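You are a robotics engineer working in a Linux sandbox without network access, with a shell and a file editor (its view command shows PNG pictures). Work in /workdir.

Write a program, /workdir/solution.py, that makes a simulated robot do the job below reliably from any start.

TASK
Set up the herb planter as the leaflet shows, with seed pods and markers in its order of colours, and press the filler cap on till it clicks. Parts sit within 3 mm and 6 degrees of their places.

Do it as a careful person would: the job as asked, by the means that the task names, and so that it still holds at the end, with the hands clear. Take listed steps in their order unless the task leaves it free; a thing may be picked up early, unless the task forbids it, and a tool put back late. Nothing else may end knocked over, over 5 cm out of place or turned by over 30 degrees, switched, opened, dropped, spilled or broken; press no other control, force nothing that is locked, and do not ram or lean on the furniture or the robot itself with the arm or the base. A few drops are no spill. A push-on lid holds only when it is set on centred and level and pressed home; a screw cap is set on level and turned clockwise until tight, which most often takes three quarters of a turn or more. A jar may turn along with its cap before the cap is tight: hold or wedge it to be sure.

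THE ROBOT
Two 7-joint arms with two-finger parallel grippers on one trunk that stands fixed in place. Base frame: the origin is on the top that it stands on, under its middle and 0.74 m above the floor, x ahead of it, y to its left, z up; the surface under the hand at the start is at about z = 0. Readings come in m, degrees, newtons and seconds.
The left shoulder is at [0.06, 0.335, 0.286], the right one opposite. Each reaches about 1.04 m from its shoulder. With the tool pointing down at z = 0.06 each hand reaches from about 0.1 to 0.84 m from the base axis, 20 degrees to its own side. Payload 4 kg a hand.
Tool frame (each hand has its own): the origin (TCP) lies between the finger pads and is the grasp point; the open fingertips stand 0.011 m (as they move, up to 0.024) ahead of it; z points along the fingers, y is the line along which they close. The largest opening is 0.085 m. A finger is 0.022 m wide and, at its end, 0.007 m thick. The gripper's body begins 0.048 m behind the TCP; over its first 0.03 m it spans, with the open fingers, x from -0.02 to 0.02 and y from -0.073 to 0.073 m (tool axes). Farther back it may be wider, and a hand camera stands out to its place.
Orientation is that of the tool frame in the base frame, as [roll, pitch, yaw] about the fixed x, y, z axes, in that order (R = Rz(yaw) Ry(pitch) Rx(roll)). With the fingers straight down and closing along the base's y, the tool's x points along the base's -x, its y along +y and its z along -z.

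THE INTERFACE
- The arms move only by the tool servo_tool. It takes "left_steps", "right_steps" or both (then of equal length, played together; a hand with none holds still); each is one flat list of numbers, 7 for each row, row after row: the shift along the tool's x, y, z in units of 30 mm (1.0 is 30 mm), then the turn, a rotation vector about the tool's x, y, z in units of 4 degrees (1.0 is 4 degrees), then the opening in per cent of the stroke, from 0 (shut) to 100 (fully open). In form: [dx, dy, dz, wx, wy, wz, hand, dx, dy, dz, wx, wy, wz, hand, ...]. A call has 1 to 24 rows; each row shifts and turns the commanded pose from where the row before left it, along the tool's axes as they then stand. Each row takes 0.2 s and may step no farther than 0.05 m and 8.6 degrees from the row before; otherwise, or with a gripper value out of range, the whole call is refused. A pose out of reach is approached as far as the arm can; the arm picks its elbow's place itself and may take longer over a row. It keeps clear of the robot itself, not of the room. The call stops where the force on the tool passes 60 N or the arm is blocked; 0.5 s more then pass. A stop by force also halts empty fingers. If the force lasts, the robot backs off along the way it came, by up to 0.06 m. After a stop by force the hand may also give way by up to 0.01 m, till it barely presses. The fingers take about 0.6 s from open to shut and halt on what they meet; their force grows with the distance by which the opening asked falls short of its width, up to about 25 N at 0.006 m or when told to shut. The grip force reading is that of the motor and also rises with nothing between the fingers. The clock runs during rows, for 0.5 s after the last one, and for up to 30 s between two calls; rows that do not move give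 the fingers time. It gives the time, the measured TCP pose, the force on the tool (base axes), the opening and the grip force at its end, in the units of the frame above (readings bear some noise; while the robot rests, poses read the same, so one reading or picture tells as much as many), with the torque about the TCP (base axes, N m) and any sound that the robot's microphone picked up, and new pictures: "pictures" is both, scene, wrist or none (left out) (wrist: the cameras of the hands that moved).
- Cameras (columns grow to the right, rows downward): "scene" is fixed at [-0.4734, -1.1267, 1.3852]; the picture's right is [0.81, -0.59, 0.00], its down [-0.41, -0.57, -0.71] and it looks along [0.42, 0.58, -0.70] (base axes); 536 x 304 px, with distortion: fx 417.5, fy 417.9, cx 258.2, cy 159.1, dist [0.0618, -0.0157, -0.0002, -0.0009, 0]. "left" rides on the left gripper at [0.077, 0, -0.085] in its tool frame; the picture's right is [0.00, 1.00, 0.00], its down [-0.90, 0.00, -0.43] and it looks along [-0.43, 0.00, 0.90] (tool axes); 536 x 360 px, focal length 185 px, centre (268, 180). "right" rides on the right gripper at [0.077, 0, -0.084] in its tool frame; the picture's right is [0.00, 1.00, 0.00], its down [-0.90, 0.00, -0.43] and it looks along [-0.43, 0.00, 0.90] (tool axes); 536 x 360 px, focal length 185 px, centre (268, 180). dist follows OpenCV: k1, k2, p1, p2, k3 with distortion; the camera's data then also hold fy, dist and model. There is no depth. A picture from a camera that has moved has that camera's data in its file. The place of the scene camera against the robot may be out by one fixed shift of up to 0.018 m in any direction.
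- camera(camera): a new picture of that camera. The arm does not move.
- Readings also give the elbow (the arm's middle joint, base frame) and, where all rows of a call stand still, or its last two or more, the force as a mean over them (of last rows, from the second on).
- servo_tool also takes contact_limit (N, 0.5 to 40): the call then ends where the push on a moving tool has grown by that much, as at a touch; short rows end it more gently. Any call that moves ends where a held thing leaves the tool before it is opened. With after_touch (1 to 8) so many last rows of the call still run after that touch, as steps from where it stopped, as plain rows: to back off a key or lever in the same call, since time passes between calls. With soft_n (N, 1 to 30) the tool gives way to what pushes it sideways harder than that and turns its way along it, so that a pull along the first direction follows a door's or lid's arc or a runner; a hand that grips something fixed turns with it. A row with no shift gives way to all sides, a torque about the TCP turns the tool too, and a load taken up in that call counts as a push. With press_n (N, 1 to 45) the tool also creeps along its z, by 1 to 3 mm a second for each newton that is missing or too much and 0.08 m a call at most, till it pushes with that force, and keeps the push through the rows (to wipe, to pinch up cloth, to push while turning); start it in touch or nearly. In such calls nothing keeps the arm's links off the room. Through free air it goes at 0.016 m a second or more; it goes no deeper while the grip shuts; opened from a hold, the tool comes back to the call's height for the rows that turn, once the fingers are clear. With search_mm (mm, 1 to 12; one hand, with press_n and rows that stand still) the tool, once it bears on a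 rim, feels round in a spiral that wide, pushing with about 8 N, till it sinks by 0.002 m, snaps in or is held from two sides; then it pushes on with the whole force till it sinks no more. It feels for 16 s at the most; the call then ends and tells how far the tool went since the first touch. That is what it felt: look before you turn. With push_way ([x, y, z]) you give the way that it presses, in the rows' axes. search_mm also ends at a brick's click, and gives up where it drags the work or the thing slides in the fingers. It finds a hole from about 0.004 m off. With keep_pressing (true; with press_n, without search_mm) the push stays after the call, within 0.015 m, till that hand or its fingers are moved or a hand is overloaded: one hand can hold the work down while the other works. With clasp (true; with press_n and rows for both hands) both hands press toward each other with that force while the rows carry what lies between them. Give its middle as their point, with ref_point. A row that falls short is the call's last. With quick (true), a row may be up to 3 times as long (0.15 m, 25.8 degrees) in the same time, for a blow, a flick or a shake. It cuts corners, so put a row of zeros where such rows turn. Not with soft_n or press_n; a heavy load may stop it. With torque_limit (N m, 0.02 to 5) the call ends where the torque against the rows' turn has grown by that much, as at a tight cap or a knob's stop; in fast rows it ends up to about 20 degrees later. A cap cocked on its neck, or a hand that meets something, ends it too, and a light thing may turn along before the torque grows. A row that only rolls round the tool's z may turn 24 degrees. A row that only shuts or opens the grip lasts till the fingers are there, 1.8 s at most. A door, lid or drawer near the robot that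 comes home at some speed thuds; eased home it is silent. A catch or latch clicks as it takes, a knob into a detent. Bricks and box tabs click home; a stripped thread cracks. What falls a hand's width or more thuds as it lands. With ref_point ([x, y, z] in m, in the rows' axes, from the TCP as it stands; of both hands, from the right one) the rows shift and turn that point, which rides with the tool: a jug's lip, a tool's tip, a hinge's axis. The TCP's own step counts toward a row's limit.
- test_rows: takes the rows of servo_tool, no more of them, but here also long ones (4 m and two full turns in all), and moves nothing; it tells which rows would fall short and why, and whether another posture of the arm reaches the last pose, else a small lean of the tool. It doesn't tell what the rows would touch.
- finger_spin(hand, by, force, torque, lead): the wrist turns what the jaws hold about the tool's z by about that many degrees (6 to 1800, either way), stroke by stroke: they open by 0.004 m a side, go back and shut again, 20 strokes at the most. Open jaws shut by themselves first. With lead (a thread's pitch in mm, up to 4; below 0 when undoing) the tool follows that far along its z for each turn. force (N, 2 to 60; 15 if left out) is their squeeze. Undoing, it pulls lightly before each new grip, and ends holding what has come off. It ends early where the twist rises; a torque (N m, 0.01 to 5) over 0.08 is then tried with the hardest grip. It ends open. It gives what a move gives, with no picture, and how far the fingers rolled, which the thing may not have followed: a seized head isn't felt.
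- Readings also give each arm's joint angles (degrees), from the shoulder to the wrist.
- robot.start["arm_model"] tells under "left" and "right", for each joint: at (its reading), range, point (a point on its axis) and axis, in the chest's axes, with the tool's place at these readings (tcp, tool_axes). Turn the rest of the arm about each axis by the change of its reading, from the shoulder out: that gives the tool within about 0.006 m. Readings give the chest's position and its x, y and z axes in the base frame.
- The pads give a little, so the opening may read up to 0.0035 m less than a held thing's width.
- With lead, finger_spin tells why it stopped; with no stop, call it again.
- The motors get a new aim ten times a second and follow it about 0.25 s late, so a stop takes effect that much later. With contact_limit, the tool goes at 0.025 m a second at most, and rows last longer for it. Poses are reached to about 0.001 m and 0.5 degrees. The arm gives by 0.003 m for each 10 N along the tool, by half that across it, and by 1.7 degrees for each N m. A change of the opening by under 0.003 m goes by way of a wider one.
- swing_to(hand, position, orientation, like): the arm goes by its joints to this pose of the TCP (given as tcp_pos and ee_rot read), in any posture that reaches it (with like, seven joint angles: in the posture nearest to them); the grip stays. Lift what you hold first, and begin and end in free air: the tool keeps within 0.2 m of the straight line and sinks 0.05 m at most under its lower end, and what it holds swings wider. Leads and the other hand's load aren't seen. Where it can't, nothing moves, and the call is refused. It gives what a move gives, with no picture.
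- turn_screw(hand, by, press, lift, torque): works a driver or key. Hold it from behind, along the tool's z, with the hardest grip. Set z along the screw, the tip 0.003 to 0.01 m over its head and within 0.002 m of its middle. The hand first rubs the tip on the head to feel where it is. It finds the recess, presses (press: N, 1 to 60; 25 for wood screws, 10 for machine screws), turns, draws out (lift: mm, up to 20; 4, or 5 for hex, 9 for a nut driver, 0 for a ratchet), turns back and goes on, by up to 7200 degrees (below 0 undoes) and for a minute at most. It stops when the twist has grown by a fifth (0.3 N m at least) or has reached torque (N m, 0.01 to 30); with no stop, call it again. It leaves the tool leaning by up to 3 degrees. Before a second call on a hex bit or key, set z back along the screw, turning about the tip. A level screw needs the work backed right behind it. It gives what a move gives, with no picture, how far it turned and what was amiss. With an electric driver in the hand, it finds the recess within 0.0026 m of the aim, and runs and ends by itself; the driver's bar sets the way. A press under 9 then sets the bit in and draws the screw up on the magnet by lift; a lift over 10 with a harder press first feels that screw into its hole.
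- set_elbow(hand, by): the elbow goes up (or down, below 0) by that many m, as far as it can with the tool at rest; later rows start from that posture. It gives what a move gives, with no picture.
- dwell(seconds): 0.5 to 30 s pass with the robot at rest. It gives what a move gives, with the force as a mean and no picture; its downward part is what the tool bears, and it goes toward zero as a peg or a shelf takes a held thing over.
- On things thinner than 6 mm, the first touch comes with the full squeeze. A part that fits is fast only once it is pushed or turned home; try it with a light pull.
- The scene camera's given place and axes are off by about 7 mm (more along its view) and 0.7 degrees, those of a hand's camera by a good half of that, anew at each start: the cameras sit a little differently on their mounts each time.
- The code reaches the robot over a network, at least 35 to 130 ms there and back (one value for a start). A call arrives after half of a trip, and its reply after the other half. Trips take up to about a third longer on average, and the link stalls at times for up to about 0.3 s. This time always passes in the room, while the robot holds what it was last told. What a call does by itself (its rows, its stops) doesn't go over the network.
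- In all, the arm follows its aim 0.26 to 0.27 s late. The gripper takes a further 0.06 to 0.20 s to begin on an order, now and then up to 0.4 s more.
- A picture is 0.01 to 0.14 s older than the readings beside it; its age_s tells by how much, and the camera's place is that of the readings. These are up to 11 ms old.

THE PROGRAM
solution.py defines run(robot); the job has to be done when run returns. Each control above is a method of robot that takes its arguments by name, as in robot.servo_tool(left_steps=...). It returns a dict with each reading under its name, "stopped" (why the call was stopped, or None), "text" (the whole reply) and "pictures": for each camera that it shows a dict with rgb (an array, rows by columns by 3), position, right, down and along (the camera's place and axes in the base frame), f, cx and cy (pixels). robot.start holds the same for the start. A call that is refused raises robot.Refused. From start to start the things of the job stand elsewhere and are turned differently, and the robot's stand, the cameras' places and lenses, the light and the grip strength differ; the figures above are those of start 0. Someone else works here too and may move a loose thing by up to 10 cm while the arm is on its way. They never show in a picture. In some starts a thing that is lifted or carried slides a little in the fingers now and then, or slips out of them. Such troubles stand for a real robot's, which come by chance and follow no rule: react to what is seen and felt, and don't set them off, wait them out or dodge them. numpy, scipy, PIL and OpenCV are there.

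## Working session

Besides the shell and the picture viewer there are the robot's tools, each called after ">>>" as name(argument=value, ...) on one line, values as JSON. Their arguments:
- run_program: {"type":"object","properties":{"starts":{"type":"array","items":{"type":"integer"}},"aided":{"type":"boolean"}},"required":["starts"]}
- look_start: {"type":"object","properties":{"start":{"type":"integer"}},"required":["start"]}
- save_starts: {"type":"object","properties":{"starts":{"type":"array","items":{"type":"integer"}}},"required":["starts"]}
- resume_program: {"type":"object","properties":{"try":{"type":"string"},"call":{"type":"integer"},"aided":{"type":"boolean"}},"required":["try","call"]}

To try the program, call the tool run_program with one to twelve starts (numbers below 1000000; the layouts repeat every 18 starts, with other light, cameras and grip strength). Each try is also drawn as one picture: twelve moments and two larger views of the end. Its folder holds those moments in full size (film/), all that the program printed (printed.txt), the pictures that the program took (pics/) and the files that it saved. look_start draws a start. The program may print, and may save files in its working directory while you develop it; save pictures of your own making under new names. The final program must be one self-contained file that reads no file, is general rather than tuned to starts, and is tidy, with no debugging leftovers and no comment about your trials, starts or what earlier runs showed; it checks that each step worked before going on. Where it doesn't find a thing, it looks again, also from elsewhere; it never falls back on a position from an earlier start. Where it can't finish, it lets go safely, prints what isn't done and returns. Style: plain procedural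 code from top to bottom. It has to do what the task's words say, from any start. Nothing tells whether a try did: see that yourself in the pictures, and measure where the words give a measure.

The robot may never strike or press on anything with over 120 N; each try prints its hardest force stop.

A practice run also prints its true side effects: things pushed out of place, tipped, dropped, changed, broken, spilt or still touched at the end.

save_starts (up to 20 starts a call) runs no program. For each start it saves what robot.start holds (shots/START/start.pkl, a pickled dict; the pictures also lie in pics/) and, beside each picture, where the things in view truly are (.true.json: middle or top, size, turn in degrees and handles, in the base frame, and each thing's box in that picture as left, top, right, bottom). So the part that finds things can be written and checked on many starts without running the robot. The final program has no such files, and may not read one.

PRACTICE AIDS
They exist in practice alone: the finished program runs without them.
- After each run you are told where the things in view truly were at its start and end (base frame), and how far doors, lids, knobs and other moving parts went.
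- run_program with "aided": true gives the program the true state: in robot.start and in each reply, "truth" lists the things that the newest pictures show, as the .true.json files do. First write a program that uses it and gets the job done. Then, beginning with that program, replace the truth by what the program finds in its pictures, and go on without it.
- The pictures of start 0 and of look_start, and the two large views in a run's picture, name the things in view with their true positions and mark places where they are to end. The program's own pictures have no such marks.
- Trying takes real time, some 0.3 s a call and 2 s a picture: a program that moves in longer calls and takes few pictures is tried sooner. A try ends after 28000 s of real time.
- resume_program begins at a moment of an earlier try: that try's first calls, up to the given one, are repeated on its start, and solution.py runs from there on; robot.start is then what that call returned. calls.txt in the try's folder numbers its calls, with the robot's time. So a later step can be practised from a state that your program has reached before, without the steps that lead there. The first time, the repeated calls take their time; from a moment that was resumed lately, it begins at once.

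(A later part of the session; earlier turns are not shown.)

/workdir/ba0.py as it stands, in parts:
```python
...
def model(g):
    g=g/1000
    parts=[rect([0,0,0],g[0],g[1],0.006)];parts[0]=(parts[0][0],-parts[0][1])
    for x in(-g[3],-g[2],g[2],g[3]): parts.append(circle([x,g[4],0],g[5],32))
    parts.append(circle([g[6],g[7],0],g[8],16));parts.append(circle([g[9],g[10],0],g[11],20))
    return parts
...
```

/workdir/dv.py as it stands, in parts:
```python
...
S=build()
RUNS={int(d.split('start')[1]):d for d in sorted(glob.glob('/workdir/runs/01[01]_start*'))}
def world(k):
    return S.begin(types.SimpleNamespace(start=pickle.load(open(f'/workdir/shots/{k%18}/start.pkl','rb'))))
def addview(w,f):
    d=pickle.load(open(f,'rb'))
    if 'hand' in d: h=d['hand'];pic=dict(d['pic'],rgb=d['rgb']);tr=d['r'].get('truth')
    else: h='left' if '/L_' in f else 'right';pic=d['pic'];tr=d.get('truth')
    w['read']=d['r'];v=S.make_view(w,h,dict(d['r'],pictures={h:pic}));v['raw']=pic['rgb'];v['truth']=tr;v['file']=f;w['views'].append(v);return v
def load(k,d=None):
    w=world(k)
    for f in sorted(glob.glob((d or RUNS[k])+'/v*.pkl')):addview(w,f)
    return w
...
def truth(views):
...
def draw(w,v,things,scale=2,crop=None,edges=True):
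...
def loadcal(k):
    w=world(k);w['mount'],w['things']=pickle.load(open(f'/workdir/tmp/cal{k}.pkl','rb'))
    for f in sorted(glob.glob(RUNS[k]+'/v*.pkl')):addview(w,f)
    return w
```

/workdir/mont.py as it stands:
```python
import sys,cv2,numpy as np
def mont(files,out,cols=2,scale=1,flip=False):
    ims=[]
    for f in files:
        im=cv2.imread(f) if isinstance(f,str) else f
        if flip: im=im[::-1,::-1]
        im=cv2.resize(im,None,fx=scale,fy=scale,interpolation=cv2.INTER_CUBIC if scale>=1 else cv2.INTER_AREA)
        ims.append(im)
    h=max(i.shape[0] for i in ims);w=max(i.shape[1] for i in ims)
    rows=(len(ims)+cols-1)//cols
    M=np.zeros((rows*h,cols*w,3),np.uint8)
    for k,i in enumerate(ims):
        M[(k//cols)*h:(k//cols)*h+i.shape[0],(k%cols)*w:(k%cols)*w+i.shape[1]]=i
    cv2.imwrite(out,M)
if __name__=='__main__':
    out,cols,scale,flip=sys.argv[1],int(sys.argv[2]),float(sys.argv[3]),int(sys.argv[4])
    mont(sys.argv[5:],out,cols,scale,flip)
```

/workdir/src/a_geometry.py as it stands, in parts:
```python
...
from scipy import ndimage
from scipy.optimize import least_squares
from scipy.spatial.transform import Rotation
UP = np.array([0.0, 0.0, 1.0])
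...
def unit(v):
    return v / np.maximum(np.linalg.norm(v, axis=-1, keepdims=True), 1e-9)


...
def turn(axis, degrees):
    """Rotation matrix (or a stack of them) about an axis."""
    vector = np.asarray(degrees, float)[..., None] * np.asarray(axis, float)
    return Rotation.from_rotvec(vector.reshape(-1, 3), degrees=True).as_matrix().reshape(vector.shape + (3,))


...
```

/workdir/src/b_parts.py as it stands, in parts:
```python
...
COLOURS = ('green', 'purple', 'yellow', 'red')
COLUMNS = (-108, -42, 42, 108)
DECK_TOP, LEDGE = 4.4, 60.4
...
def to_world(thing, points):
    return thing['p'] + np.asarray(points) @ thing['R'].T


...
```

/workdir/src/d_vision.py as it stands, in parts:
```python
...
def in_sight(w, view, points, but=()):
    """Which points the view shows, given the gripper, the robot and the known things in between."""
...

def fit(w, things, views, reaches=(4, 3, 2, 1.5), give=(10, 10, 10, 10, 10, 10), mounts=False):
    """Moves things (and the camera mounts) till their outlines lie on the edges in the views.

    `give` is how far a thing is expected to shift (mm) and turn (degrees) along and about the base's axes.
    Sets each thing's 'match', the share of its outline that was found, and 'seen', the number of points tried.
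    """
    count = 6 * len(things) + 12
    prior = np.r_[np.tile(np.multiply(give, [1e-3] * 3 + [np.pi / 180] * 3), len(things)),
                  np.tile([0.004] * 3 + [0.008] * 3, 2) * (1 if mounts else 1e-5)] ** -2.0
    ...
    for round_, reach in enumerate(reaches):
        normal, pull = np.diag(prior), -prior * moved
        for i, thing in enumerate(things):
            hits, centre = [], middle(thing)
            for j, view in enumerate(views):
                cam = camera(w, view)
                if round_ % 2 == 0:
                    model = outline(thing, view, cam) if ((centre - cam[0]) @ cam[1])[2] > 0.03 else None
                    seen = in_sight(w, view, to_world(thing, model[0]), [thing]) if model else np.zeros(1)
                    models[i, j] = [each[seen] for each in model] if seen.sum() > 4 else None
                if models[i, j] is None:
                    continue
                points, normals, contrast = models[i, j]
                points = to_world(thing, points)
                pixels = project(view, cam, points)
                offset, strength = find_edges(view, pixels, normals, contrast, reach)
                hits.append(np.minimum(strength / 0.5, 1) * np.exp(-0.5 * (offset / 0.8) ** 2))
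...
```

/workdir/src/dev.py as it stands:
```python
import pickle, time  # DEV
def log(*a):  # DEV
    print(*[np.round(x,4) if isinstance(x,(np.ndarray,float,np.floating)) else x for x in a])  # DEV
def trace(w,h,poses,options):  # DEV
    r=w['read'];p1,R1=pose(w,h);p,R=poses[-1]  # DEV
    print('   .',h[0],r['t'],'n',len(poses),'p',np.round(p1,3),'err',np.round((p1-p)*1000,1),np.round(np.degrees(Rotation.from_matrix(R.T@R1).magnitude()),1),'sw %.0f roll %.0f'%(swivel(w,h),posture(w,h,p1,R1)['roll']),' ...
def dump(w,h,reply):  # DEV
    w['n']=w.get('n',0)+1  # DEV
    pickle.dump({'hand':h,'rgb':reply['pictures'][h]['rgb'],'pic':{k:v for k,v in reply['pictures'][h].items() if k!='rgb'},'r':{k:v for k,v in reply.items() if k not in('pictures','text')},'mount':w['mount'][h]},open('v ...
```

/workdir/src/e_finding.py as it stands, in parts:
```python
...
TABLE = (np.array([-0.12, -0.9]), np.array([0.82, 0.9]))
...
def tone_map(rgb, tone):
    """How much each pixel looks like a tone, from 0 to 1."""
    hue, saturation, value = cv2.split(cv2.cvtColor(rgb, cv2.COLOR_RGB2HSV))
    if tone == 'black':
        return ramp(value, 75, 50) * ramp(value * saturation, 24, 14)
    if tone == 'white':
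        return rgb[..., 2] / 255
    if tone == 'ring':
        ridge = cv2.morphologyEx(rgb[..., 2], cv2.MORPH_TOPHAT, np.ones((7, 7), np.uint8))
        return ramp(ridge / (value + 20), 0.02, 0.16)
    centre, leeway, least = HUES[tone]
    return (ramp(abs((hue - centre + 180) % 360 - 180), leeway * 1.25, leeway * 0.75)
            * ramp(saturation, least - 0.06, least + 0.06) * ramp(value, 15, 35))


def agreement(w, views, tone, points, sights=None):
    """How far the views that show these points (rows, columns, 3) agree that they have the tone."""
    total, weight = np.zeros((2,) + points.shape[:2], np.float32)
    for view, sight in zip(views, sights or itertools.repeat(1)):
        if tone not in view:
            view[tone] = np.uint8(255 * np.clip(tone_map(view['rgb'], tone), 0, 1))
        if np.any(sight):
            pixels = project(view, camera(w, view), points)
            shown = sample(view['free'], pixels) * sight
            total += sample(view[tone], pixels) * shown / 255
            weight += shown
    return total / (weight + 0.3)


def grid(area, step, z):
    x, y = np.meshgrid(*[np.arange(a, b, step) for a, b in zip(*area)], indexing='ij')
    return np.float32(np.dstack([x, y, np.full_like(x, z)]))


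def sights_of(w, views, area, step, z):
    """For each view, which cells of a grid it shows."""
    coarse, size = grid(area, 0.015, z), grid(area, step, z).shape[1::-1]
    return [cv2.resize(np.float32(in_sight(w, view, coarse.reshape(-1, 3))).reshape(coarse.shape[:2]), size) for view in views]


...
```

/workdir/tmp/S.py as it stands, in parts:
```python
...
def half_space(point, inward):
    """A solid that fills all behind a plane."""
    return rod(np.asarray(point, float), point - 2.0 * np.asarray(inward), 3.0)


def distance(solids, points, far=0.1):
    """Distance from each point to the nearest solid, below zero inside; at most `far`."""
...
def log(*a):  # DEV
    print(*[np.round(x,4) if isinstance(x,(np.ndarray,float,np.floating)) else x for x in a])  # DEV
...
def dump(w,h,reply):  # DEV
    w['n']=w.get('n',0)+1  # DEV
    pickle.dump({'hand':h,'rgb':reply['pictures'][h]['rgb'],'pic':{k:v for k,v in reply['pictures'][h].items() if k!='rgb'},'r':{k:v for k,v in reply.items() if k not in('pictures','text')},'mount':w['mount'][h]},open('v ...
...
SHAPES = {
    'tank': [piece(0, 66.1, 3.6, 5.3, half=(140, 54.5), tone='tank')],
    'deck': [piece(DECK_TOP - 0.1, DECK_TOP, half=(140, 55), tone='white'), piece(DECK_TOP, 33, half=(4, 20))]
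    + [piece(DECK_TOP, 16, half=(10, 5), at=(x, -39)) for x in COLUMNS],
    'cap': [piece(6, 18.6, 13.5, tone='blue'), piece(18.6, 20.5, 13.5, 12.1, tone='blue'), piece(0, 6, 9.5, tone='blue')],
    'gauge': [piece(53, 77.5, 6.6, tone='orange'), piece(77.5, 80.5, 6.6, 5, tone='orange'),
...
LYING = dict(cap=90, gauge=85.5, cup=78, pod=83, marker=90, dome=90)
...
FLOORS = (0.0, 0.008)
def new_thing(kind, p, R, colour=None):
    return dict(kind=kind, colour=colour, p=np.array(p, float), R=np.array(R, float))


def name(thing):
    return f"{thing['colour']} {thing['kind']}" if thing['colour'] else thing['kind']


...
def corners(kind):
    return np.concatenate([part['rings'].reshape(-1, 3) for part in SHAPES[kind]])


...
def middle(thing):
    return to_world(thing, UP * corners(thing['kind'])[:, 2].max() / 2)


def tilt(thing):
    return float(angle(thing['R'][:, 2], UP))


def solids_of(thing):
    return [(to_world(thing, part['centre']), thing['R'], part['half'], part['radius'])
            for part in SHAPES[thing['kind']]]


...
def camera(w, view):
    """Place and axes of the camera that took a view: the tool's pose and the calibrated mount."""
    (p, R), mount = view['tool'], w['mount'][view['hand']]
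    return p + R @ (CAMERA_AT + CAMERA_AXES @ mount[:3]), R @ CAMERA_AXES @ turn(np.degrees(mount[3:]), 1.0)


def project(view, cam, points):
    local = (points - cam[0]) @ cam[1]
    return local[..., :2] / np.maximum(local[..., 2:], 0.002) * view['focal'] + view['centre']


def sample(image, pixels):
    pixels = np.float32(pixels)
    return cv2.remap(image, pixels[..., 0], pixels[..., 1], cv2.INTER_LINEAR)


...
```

View /workdir/tmp/m.png

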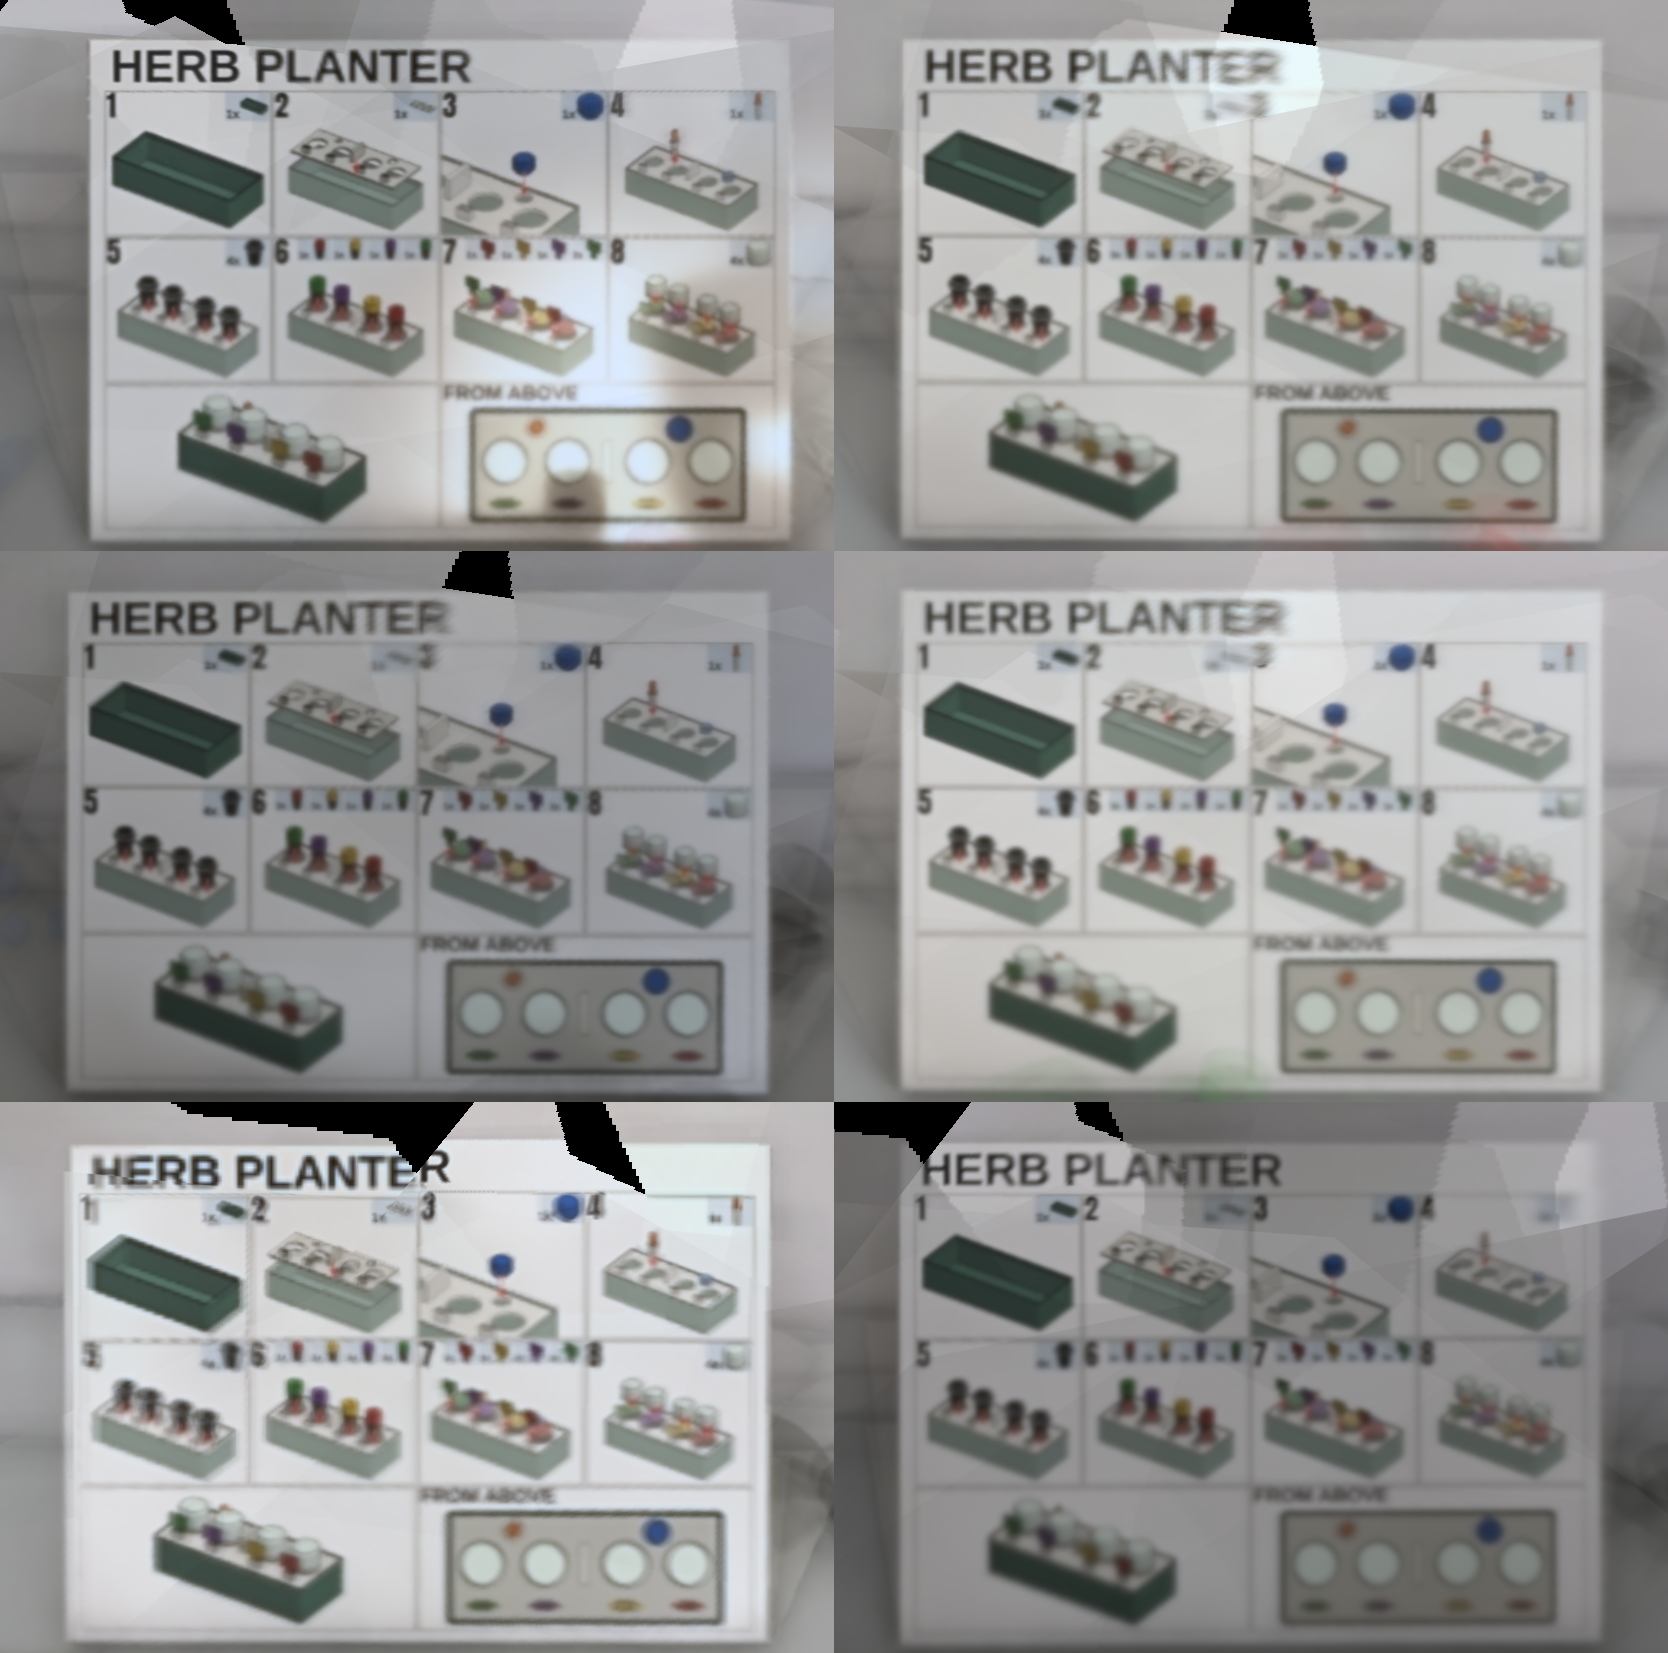

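```bash
cd /workdir; cat > src/f_room.py <<'E'
# ---------------------------------------------------------------- the leaflet and the walls

# The printed sheet in mm from the middle of its lower edge: its size, the frame of the view from above, and the
# three rows of drawn parts (pods of step 6, finished planter, view from above) that give the order of colours.
SHEET, FRAME = (420, 300), ((19, 11), (183, 79))
SWATCHES = [[(-74, 152), (-59, 147), (-41, 140), (-26, 135)], [(-142, 72), (-122, 64), (-97, 55), (-77, 47)],
            [(38, 22), (76, 22), (124, 22), (162, 22)]]


def sheet_pose(tank, back, yaw, lean):
    axes = tank['R'] @ turn(UP, yaw) @ turn([1, 0, 0], 90 - lean)
    return to_world(tank, [0, back / 1000, 0]), axes


def flattened(w, views, p, R, step, image):
    """What the views that face a sheet show on it: their pictures, and where each one counts."""
    points, pictures, counts = p + grid(([-0.3, -0.01], [0.3, 0.31]), step, 0) @ R.T, [], []
    for view in views:
        cam = camera(w, view)
        if unit(cam[0] - points.mean((0, 1))) @ R[:, 2] > 0.45:
            pixels = project(view, cam, points)
            pictures.append(sample(image(view), pixels))
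            counts.append(sample(view['free'], pixels))
    return np.array(pictures), np.array(counts)


def find_leaflet(w, views, tank):
    """The leaflet's pose: the plane behind the tank on which the views agree, and the printed frame on it."""
    def discord(guess):
        ink, counts = flattened(w, views, *sheet_pose(tank, *guess), 0.006, lambda view: toned(view, 'ink'))
        if len(ink) < 2:
            return 0
        ink = (ink / 255 - 0.17) * counts
        squares = (ink ** 2).sum(0)
        return -(ink.sum(0) ** 2 - squares).sum() / ((squares * (counts.sum(0) - 1).clip(0)).sum() + 1)
    guess = min(itertools.product(range(110, 300, 8), (0,), (20, 30, 40)), key=discord)
    plane = minimize(discord, guess, method='Nelder-Mead', options=dict(
        initial_simplex=guess + np.vstack([np.zeros(3), np.diag([5, 3, 4])]), xatol=0.3, fatol=0.01))
    if plane.fun > -0.45:
        return None
    p, R = sheet_pose(tank, *plane.x)
    ink, counts = flattened(w, views, p, R, 0.001, lambda view: toned(view, 'ink'))
    ink = np.float32((ink * counts).sum(0) / (counts.sum(0) + 0.01))
    frame = np.zeros(np.subtract(*FRAME[::-1]) + 13, np.float32)
    frame[5:-5, 5:-5], frame[8:-8, 8:-8] = 1, 0
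    frame = cv2.GaussianBlur(frame, (0, 0), 1) - cv2.GaussianBlur(frame, (0, 0), 3)
    score = cv2.matchTemplate(ink[:, :130], frame, cv2.TM_CCORR)
    shift = np.array(np.unravel_index(score.argmax(), score.shape)) + 6 - (300, 10) - FRAME[0]
    return p + R[:, :2] @ shift / 1000, R


def read_order(w, views, p, R):
    """The colours from left to right as the leaflet shows them; None where it is too unclear."""
    pictures, counts = flattened(w, views, p, R, 0.001, lambda view: view['rgb'])
    sheet = np.log((pictures * counts[..., None]).sum(0) / (counts.sum(0)[..., None] + 0.01) + 15)
    sheet -= sheet.mean(2, keepdims=True)
    likeness = np.zeros((4, 4))
    for row in SWATCHES:
        for place, (u, v) in enumerate(np.add(row, (300, 10))):
            tint = sheet[u - 3:u + 4, v - 2:v + 3].mean((0, 1)) - np.median(sheet[u - 20:u + 21, v - 10:v + 21], (0, 1))
            likeness[place] += unit(np.array(TINTS)) @ tint / (np.linalg.norm(tint) + 0.05)
    orders = sorted(itertools.permutations(range(4)), key=lambda order: -likeness[range(4), order].sum())
    best, second = (likeness[range(4), order].sum() for order in orders[:2])
    log('order', orders[0], best, second)  # DEV
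    return [COLOURS[k] for k in orders[0]] if best > 5 and best - second > 1 else None


E
python - <<'E'
s=open('/workdir/src/e_finding.py').read()
s=s.replace("""    if tone == 'ring':""","""    if tone == 'ink':
        grey = cv2.GaussianBlur(rgb.mean(2), (0, 0), 0.8)
        return 1 - (grey + 10) / (cv2.morphologyEx(grey, cv2.MORPH_CLOSE, np.ones((25, 25), np.uint8)) + 10)
    if tone == 'ring':""")
s=s.replace("""def agreement(""","""def toned(view, tone):
    if tone not in view:
        view[tone] = np.uint8(255 * np.clip(tone_map(view['rgb'], tone), 0, 1))
    return view[tone]


def agreement(""")
s=s.replace("""        if tone not in view:
            view[tone] = np.uint8(255 * np.clip(tone_map(view['rgb'], tone), 0, 1))
        if np.any""","        if np.any").replace("sample(view[tone], pixels) * shown / 255","sample(toned(view, tone), pixels) * shown / 255")
open('/workdir/src/e_finding.py','w').write(s)
s=open('/workdir/src/b_parts.py').read()
s=s.replace("COLUMNS = (","TINTS = ((-0.4, 0.8, -0.4), (0.1, -0.75, 0.65), (0.5, 0.3, -0.8), (0.8, -0.4, -0.4))\nCOLUMNS = (")
open('/workdir/src/b_parts.py','w').write(s)
E
sed -i 's/from scipy.optimize import least_squares/from scipy.optimize import least_squares, minimize/' src/a_geometry.py
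cat > t5.py <<'E'
from dv import *
ims=[]
for k in map(int,sys.argv[1:]):
    w=loadcal(k);tank=w['things'][0];V=w['views'];t=time.time()
    p,R=S.find_leaflet(w,V,tank);print(k,(p-tank['p'])*1000,R[:,2],S.read_order(w,V,p,R),round(time.time()-t,1))
    area=(np.array([-0.15,-0.95]),np.array([0.9,1.0]))
    a=S.agreement(w,V,'ink',S.grid(area,0.003,0),S.sights_of(w,V,area,0.003,0));ims.append(np.uint8(255*(a*2.5).clip(0,1))[::-1,::-1,None].repeat(3,2))
mont(ims,'tmp/m%s.png'%sys.argv[1],3,1)
E
export OMP_NUM_THREADS=1 OPENBLAS_NUM_THREADS=1; (python t5.py 0 1 3 8 10 14 > tmp/a.txt 2>&1 & sleep 2; python t5.py 2 4 5 6 7 9 11 12 13 15 > tmp/b.txt 2>&1; wait); cat tmp/a.txt tmp/b.txt | paste - - 
```

```text
order (0, 1, 2, 3) 9.1466 7.6551	0 [176.4215 -13.0963   4.8456] [-0.8667 -0.0242  0.4983] ['green', 'purple', 'yellow', 'red'] 3.6
order (0, 1, 2, 3) 9.0313 7.5654	1 [172.9451   1.0109   5.0138] [-0.8652 -0.0011  0.5014] ['green', 'purple', 'yellow', 'red'] 4.5
order (0, 1, 2, 3) 9.1191 7.6384	3 [173.8049   0.9412   4.4444] [-0.8666 -0.0013  0.4989] ['green', 'purple', 'yellow', 'red'] 4.1
order (0, 1, 2, 3) 8.8176 7.4454	8 [173.8956   0.9589   5.4438] [-0.8675  0.0023  0.4975] ['green', 'purple', 'yellow', 'red'] 4.1
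order (0, 1, 2, 3) 9.3096 7.7688	10 [171.1217   0.0967   4.7144] [-0.8566 -0.0271  0.5153] ['green', 'purple', 'yellow', 'red'] 3.8
order (0, 1, 2, 3) 8.5669 7.1747	14 [174.523    0.9292   4.9213] [-0.8666  0.0025  0.4989] ['green', 'purple', 'yellow', 'red'] 4.6
order (0, 1, 2, 3) 8.2775 6.9825	2 [173.7418   0.2016   3.305 ] [-0.867  -0.0111  0.4982] ['green', 'purple', 'yellow', 'red'] 4.0
order (0, 1, 2, 3) 9.1206 7.6617	4 [173.5769   1.1102   4.7727] [-0.8661 -0.0002  0.4999] ['green', 'purple', 'yellow', 'red'] 4.7
order (0, 1, 2, 3) 9.0191 7.627	5 [175.5892 -14.1328   4.8502] [-0.8663  0.0004  0.4995] ['green', 'purple', 'yellow', 'red'] 4.2
order (0, 1, 2, 3) 9.0856 7.599	6 [181.552   48.9939   5.1707] [-0.8681 -0.0037  0.4964] ['green', 'purple', 'yellow', 'red'] 4.5
order (0, 1, 2, 3) 7.9869 6.7488	7 [175.6502 -16.0738   2.5913] [-0.8721  0.0239  0.4888] ['green', 'purple', 'yellow', 'red'] 4.5
order (0, 1, 2, 3) 9.3418 7.8087	9 [179.2775  36.8891   5.2205] [-0.8684  0.0052  0.4958] ['green', 'purple', 'yellow', 'red'] 3.8
order (0, 1, 2, 3) 9.0147 7.6255	11 [175.0842  -2.9615   3.3554] [-0.8733 -0.0261  0.4865] ['green', 'purple', 'yellow', 'red'] 4.2
order (0, 1, 2, 3) 8.662 7.3639	12 [175.3021  -6.0138   3.7024] [-0.8683  0.0168  0.4957] ['green', 'purple', 'yellow', 'red'] 5.4
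order (0, 1, 2, 3) 8.6739 7.3554	13 [173.9112   0.964    4.1317] [-0.8664 -0.0014  0.4993] ['green', 'purple', 'yellow', 'red'] 3.3
order (0, 1, 2, 3) 9.528 7.976	15 [173.4543   1.0007   4.7608] [-0.8659  0.0015  0.5002] ['green', 'purple', 'yellow', 'red'] 3.8
```

View /workdir/tmp/m0.png

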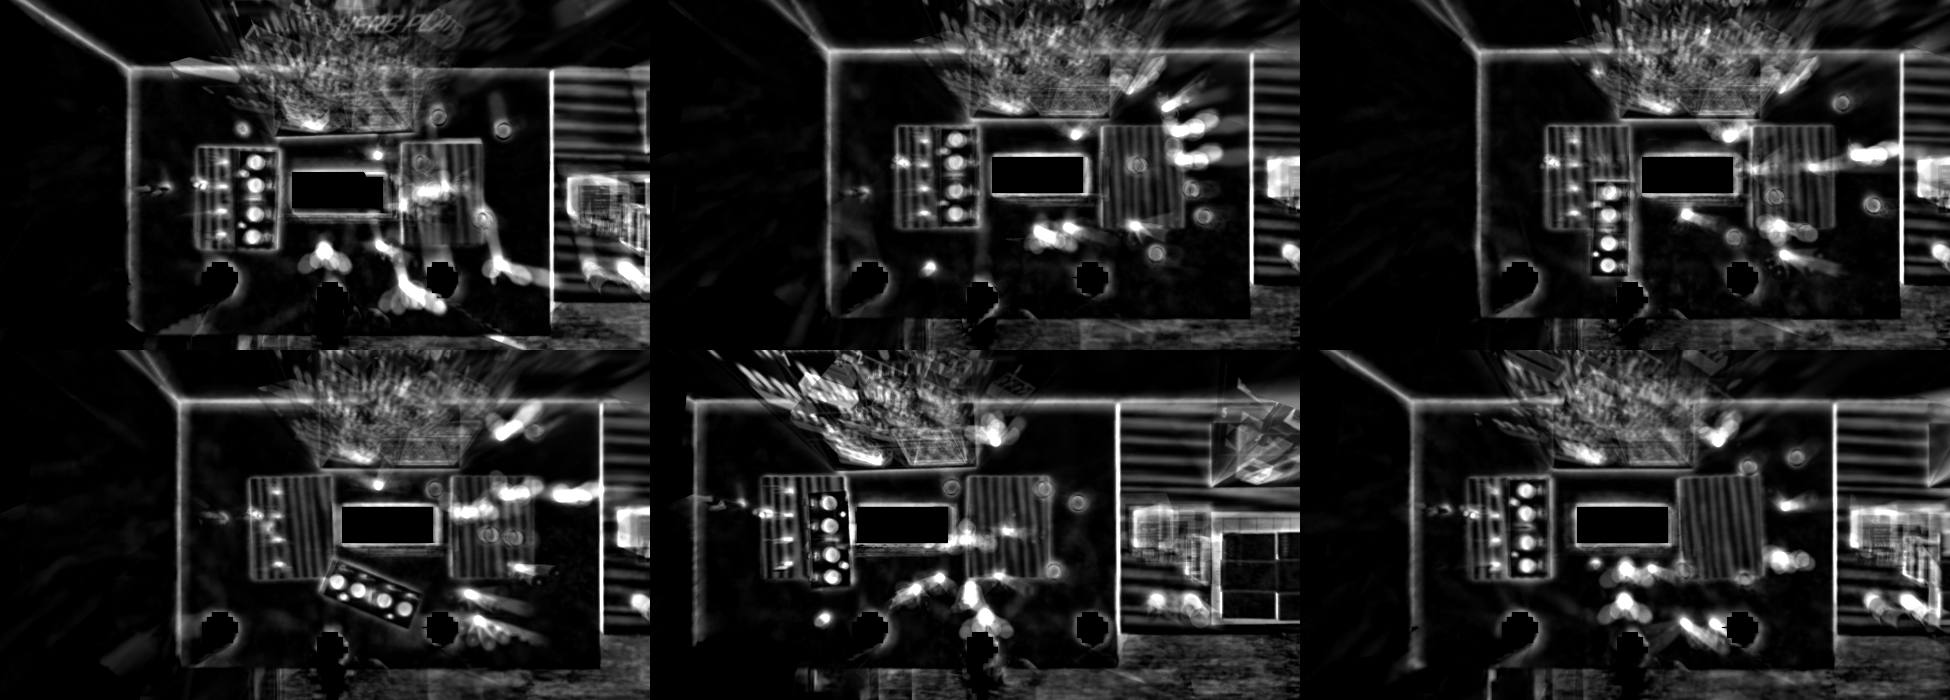

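```bash
cd /workdir
cat >> src/f_room.py <<'E'
def find_bounds(w, views, tank):
    """The free table top: between the dark lines of the back wall, the left wall and the next bench."""
    x, y, _ = tank['p']
    area = np.array([0.0, y - 0.9]), np.array([x + 0.6, y + 0.9])
    cells = grid(area, 0.004, 0)
    ink = agreement(w, views, 'ink', cells, sights_of(w, views, area, 0.004, 0))
    xs, ys = cells[:, 0, 0], cells[0, :, 1]
    across = np.percentile(ink[:, abs(abs(ys - y) - 0.42) < 0.17], 35, axis=1) * (xs > x + 0.22)
    along = np.percentile(ink[xs < x + 0.25], 30, axis=0)
    along -= ndimage.median_filter(along, 21)
    lines = [(xs, across), (ys, along * (ys > y + 0.45)), (ys, along * (ys < y - 0.45))]
    log('bounds', [round(float(darkness.max()), 2) for _, darkness in lines])  # DEV
    return [float(places[darkness.argmax()]) if darkness.max() > 0.04 else None for places, darkness in lines]


def furnish(w, leaflet, bounds):
    """Enters the table, the walls, the next bench and the leaflet with its stand as things to keep clear of."""
    (p, R), (back, left, right), (across, high) = leaflet, bounds, np.divide(SHEET, 2000)
    w['table'] = np.array([TABLE[0][0], right]), np.array([back, left])
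    w['leaflet'] = [(p + R @ [0, high, -0.004], R, np.array([across, high, 0.004]), 0.0)]
    w['room'] = [half_space([0, 0, 0], UP), half_space([back - 0.004, 0, 0], [-1, 0, 0]),
                 half_space([0, left - 0.004, 0], [0, -1, 0]),
                 (p + R @ [0, high, -0.1], R, np.array([across, high, 0.1]), 0.0),
                 (np.array([0.3, right - 0.53, 0.0]), np.eye(3), np.array([0.6, 0.5, 0.12]), 0.0)]


E
cat >> src/e_finding.py <<'E'
def views_of(w, views, point, count):
    """The nearest views that show a point."""
    near = sorted(views, key=lambda view: np.linalg.norm(camera(w, view)[0] - point))
    return list(itertools.islice((view for view in near if in_sight(w, view, point[None])[0]), count))


def lowest(thing):
    return to_world(thing, corners(thing['kind']))[:, 2].min()


def resting(kind, fallen):
    """The orientations in which a loose part can stand, or lie."""
    if fallen:
        return [turn(UP, yaw) @ turn([1, 0, 0], LYING[kind]) for yaw in range(0, 360, 30)] + [turn([1, 0, 0], 180)]
    return [turn(UP, yaw) for yaw in range(0, 180 if kind == 'marker' else 1, 30)]


def ground(w, thing, views):
    """Sets a part that all but rests on the table or a board exactly on it, and fits it again."""
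    floor = min(FLOORS, key=lambda z: abs(z - lowest(thing)))
    rest = min((0, LYING.get(thing['kind'], 0), 180), key=lambda degrees: abs(degrees - tilt(thing)))
    if abs(lowest(thing) - floor) < 0.004 and abs(tilt(thing) - rest) < (5 if thing['kind'] == 'dome' else 9):
        trial, centre = dict(thing), middle(thing)
        trial['R'] = turn(unit(np.cross(UP, thing['R'][:, 2])), rest - tilt(thing)) @ thing['R']
        trial['p'] = thing['p'] + centre - middle(trial)
        trial['p'][2] += floor - lowest(trial)
        fit(w, [trial], views, (2, 1.5), give=(5, 5, 0.01, 0.01, 0.01, 10), but=[thing])
        if trial['match'] > thing['match'] - 0.08:
            thing.update(trial)


def spots(w, views, tone, area, sights):
    """Places at which the views agree on a tone, the clearest first."""
    heights = (0.004, 0.012) if tone == 'ring' else (0.008, 0.02, 0.038, 0.062)
    cells = np.array([grid(area, 0.0025, z) for z in heights])
    layers = np.array([agreement(w, views, tone, layer, sights) for layer in cells])
    if tone == 'ring':
        radius = np.linalg.norm(grid(([-0.035] * 2, [0.036] * 2), 0.0025, 0), axis=2)
        ring, beside = np.exp(-((radius - 0.0227) / 0.002) ** 2), np.exp(-((abs(radius - 0.0227) - 0.007) / 0.002) ** 2)
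        layers = np.array([cv2.filter2D(layer, -1, ring / ring.sum() - beside / beside.sum()) for layer in layers])
    else:
        layers = ndimage.gaussian_filter(layers, (0, 1, 1) if tone in COLOURS + ('orange', 'blue') else (0, 5, 5))
    wide = ndimage.gaussian_filter(layers, (0, 3, 3)) * 0.3 * (tone != 'ring') + layers
    peaks = (wide == ndimage.maximum_filter(wide, (9, 15, 15))) & (layers > (0.14 if tone == 'ring' else 0.35))
    log('spots', tone, np.round(np.sort(layers[peaks])[::-1], 2))  # DEV
    return np.float64(cells[peaks][np.argsort(-wide[peaks])][:10])


def identify(w, views, spot, kinds, colour):
    """The part, of these kinds, whose outline fits best at a spot."""
    views, trials = views_of(w, views, spot, 5), []
    for fallen in (False, True):
        for kind in kinds:
            for R in resting(kind, fallen):
                trial = new_thing(kind, np.zeros(3), R, colour)
                mark = middle(trial) if kind == 'cup' else to_world(trial, SHAPES[kind][0]['centre'])
                trial['p'] = np.r_[(spot - mark)[:2], 0.004 - lowest(trial)]
                if abs(trial['p'][2] + mark[2] - spot[2]) < 0.03:
                    fit(w, [trial], views[:3], (5, 3), give=(6, 6, 3, 6, 6, 15))
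                    trials.append(trial)
        for trial in sorted(trials, key=lambda trial: -trial['match'])[:3]:
            fit(w, [trial], views, (3, 2, 1.5, 1.5), give=(5, 5, 3, 8, 8, 10))
            trial['sure'] = trial['match'] * (-0.006 < lowest(trial) < 0.016)
        best = max(trials, key=lambda trial: trial.get('sure', 0), default={})
        if best.get('sure', 0) > 0.75 or kinds == ['dome']:
            break
    log('   spot', spot, best and name(best), best.get('sure', 0), best.get('seen'), best and round(tilt(best)))  # DEV
    if best.get('sure', 0) > 0.5:
        ground(w, best, views)
        return best
    return None


def missing(w):
    """Kind and colour of each small part that has not been found."""
    wanted = ([('cap', None), ('gauge', None)] + [('cup', None), ('dome', None)] * 4
              + list(itertools.product(('pod', 'marker'), COLOURS)))
    for thing in w['things']:
        if (thing['kind'], thing['colour']) in wanted:
            wanted.remove((thing['kind'], thing['colour']))
    return wanted


def find_parts(w, views, area):
    """Adds to the known things the missing parts that the views show within an area."""
    area = np.maximum(area[0], w['table'][0]), np.minimum(area[1], w['table'][1])
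    sights, marks = sights_of(w, views, area, 0.0025, 0.03), dict(cap='blue', gauge='orange', cup='black', dome='ring')
    for tone in dict.fromkeys(colour or marks[kind] for kind, colour in missing(w)):
        colour, found = tone if tone in COLOURS else None, []
        kinds = [kind for kind, own in dict.fromkeys(missing(w)) if (own or marks[kind]) == tone]
        for spot in spots(w, views, tone, area, sights):
            taken = [thing for thing in found if thing['sure'] > 0.75]
            if all(sum(thing['kind'] == kind for thing in taken) >= missing(w).count((kind, colour)) for kind in kinds):
                break
            if distance([solid for thing in w['things'] + taken for solid in solids_of(thing)], spot) > 0:
                found += filter(None, [identify(w, views, spot, kinds, colour)])
        for thing in sorted(found, key=lambda thing: -thing['sure']):
            others = [solid for known in w['things'] for solid in solids_of(known)]
            if (thing['kind'], colour) in missing(w) and distance(others, middle(thing)) > 0.001:
                w['things'].append(thing)


E
python - <<'E'
s=open('/workdir/src/d_vision.py').read()
s=s.replace("give=(10, 10, 10, 10, 10, 10), mounts=False):","give=(10, 10, 10, 10, 10, 10), mounts=False, but=()):").replace("to_world(thing, model[0]), [thing])","to_world(thing, model[0]), [thing, *but])")
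open('/workdir/src/d_vision.py','w').write(s)
E
cat > t6.py <<'E'
from dv import *
quiet=len(sys.argv)>2
if quiet:S.log=lambda *a:None
for k in map(int,sys.argv[1:]):
    w=loadcal(k);tank=w['things'][0];V=w['views'];t0=time.time()
    L=S.find_leaflet(w,V,tank);B=S.find_bounds(w,V,tank);S.furnish(w,L,B);t1=time.time()
    S.find_parts(w,V,w['table']);T=truth(V);bad=[];err=[]
    for t in T:
        if t['kind']=='deck':continue
        c=[(np.linalg.norm(S.middle(x)-t['c']),i) for i,x in enumerate(w['things']) if S.name(x)==S.name(t)]
        d,i=min(c,default=(1,0));x=w['things'][i];err.append(d)
        if d>0.0025 or abs(S.tilt(x)-t['tilt'])>5:bad.append((S.name(t),t['c'].tolist(),t['tilt'],np.round((S.middle(x)-t['c'])*1000,1).tolist(),round(S.tilt(x))))
    print(k,'t %.0f %.0f'%(t1-t0,time.time()-t1),np.round(np.array(B)-tank['p'][[0,1,1]],3),'med %.1f'%(np.median(err)*1000),'missing',S.missing(w),'low',[(S.name(x),round(float(x['sure']),2)) for x in w['things'][2:] if x['sure']<0.7],bad)
    pickle.dump({k_:w[k_] for k_ in('mount','things','room','leaflet','table')},open(f'tmp/world{k}.pkl','wb'))
E
export OMP_NUM_THREADS=1 OPENBLAS_NUM_THREADS=1; python t6.py 9
```

```text
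bounds [0.22, 0.18, 0.4]
spots blue [0.94]
   spot [0.1925 0.278  0.008 ] cap 0.6871 131 95
spots orange [0.87 0.79 0.76 0.76 0.76 0.75 0.75 0.74 0.73 0.72 0.7  0.69 0.69 0.68 0.68 0.67 0.65 0.65 0.64 0.63 0.63 0.62 0.62 0.62 0.61 0.6  0.58 0.58 0.58 0.56 0.55 0.54 0.52 0.52 0.51 0.51 0.51 0.5  0.5
 0.5  0.5  0.5  0.49 0.48 0.47 0.46 0.43 0.41 0.38]
   spot [0.4725 0.3155 0.062 ] gauge 0.7402 237 0
   spot [-0.12  -0.527  0.02 ] gauge 0.223 104 83
   spot [-0.075 -0.382  0.02 ] gauge 0.189 153 88
   spot [-0.0525 -0.5345  0.062 ] gauge 0.1544 41 4
   spot [-0.035  -0.5045  0.038 ] gauge 0.3194 34 79
   spot [-0.0975 -0.5395  0.038 ] gauge 0.2221 83 85
   spot [-0.0625 -0.512   0.02  ] gauge 0.2863 31 86
   spot [-0.05  -0.462  0.062] gauge 0.1703 76 7
   spot [-0.0925 -0.417   0.008 ] gauge 0.2085 138 89
   spot [-0.085 -0.447  0.008] gauge 0.2375 150 85
spots black [0.86 0.84 0.82 0.81 0.61 0.58 0.49 0.47 0.45 0.45 0.43 0.43 0.41 0.38 0.37 0.37 0.36 0.36 0.36 0.35]
   spot [ 0.1875 -0.0845  0.038 ] cup 0.9342 247 0
   spot [ 0.31  -0.307  0.038] cup 0.8345 254 1
   spot [ 0.5025 -0.5945  0.02  ] cup 0.8925 266 78
   spot [ 0.4025 -0.4745  0.062 ] cup 0.9427 228 0
spots ring [0.52 0.48 0.48 0.44 0.15 0.15 0.14]
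   spot [ 0.2225 -0.2245  0.004 ] dome 0.6737 547 2
   spot [ 0.2675 -0.6145  0.004 ] dome 0.6259 622 2
   spot [ 0.165  -0.6145  0.004 ] dome 0.6542 547 2
   spot [ 0.6625 -0.3845  0.004 ] dome 0.6523 508 3
   spot [0.2525 0.1255 0.012 ] dome 0.3506 626 4
   spot [ 0.565 -0.277  0.012] dome 0.0 0 0
   spot [ 0.5675 -0.0095  0.012 ] dome 0.0 0 0
spots green [0.88 0.85]
   spot [ 0.69  -0.467  0.038] green pod 0.9421 228 1
spots purple [0.97 0.53]
   spot [ 0.4775 -0.172   0.038 ] purple pod 0.9012 296 0
   spot [0.475  0.2255 0.038 ] purple marker 0.7955 116 1
spots yellow [0.96 0.83 0.6 ]
   spot [ 0.4175 -0.592   0.062 ] yellow pod 0.7657 280 0
   spot [0.2625 0.2155 0.038 ] yellow marker 0.6142 86 1
   spot [ 0.4225 -0.662   0.02  ] yellow pod 0.1378 286 80
spots red [0.95 0.57]
   spot [ 0.1675 -0.3395  0.062 ] red pod 0.9361 215 0
   spot [0.4025 0.223  0.038 ] red marker 0.7409 115 3
9 t 5 31 [ 0.378  0.632 -0.632] med 0.5 missing [('marker', 'green')] low [('cap', 0.69), ('dome', 0.67), ('dome', 0.65), ('dome', 0.65), ('dome', 0.63), ('yellow marker', 0.61)] [('green marker', [0.332, 0.221, 0.03], 0, [34.4, -343.5, 3.3], 0)]
```

```bash
cd /workdir; cat >> dv.py <<'E'
def loadworld(k):
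    w=world(k);w.update(pickle.load(open(f'/workdir/tmp/world{k}.pkl','rb')))
    for f in sorted(glob.glob(RUNS[k]+'/v*.pkl')):addview(w,f)
    return w
def strip(w,t,V,n=5,scale=6,r=130):
    vs=S.views_of(w,V,S.middle(t),n);return [draw(w,v,[t],scale,(S.middle(t),r)) for v in vs]+[np.zeros((2*r,2*r,3),np.uint8)]*(n-len(vs))
E
cat > t2.py <<'E'
from dv import *
w=loadworld(9);V=w['views'];ims=[]
T=truth(V);gm=[t for t in T if S.name(t)=='green marker'][0]
cap=[t for t in w['things'] if t['kind']=='cap'][0];c2=S.new_thing('cap',np.r_[S.middle(cap)[:2],0],np.eye(3));w['things']=[t for t in w['things'] if t is not cap];S.fit(w,[c2],S.views_of(w,V,S.middle(c2),5));print(c2,S.tilt(c2))
for t in [c2,gm]+[t for t in w['things'] if S.name(t) in('yellow marker','dome','gauge')][:2]+[t for t in w['things'] if S.name(t)=='yellow marker']:ims+=strip(w,t,V)
mont(ims,'tmp/m.png',5,1)
E
python t2.py
```

```text
{'kind': 'cap', 'colour': None, 'p': array([0.1927, 0.2784, 0.0008]), 'R': array([[ 0.9901, -0.115 ,  0.0809],
       [ 0.1237,  0.9859, -0.1124],
       [-0.0668,  0.1213,  0.9904]]), 'match': np.float64(0.6167369230431485), 'seen': 156} 7.962100349862537
```

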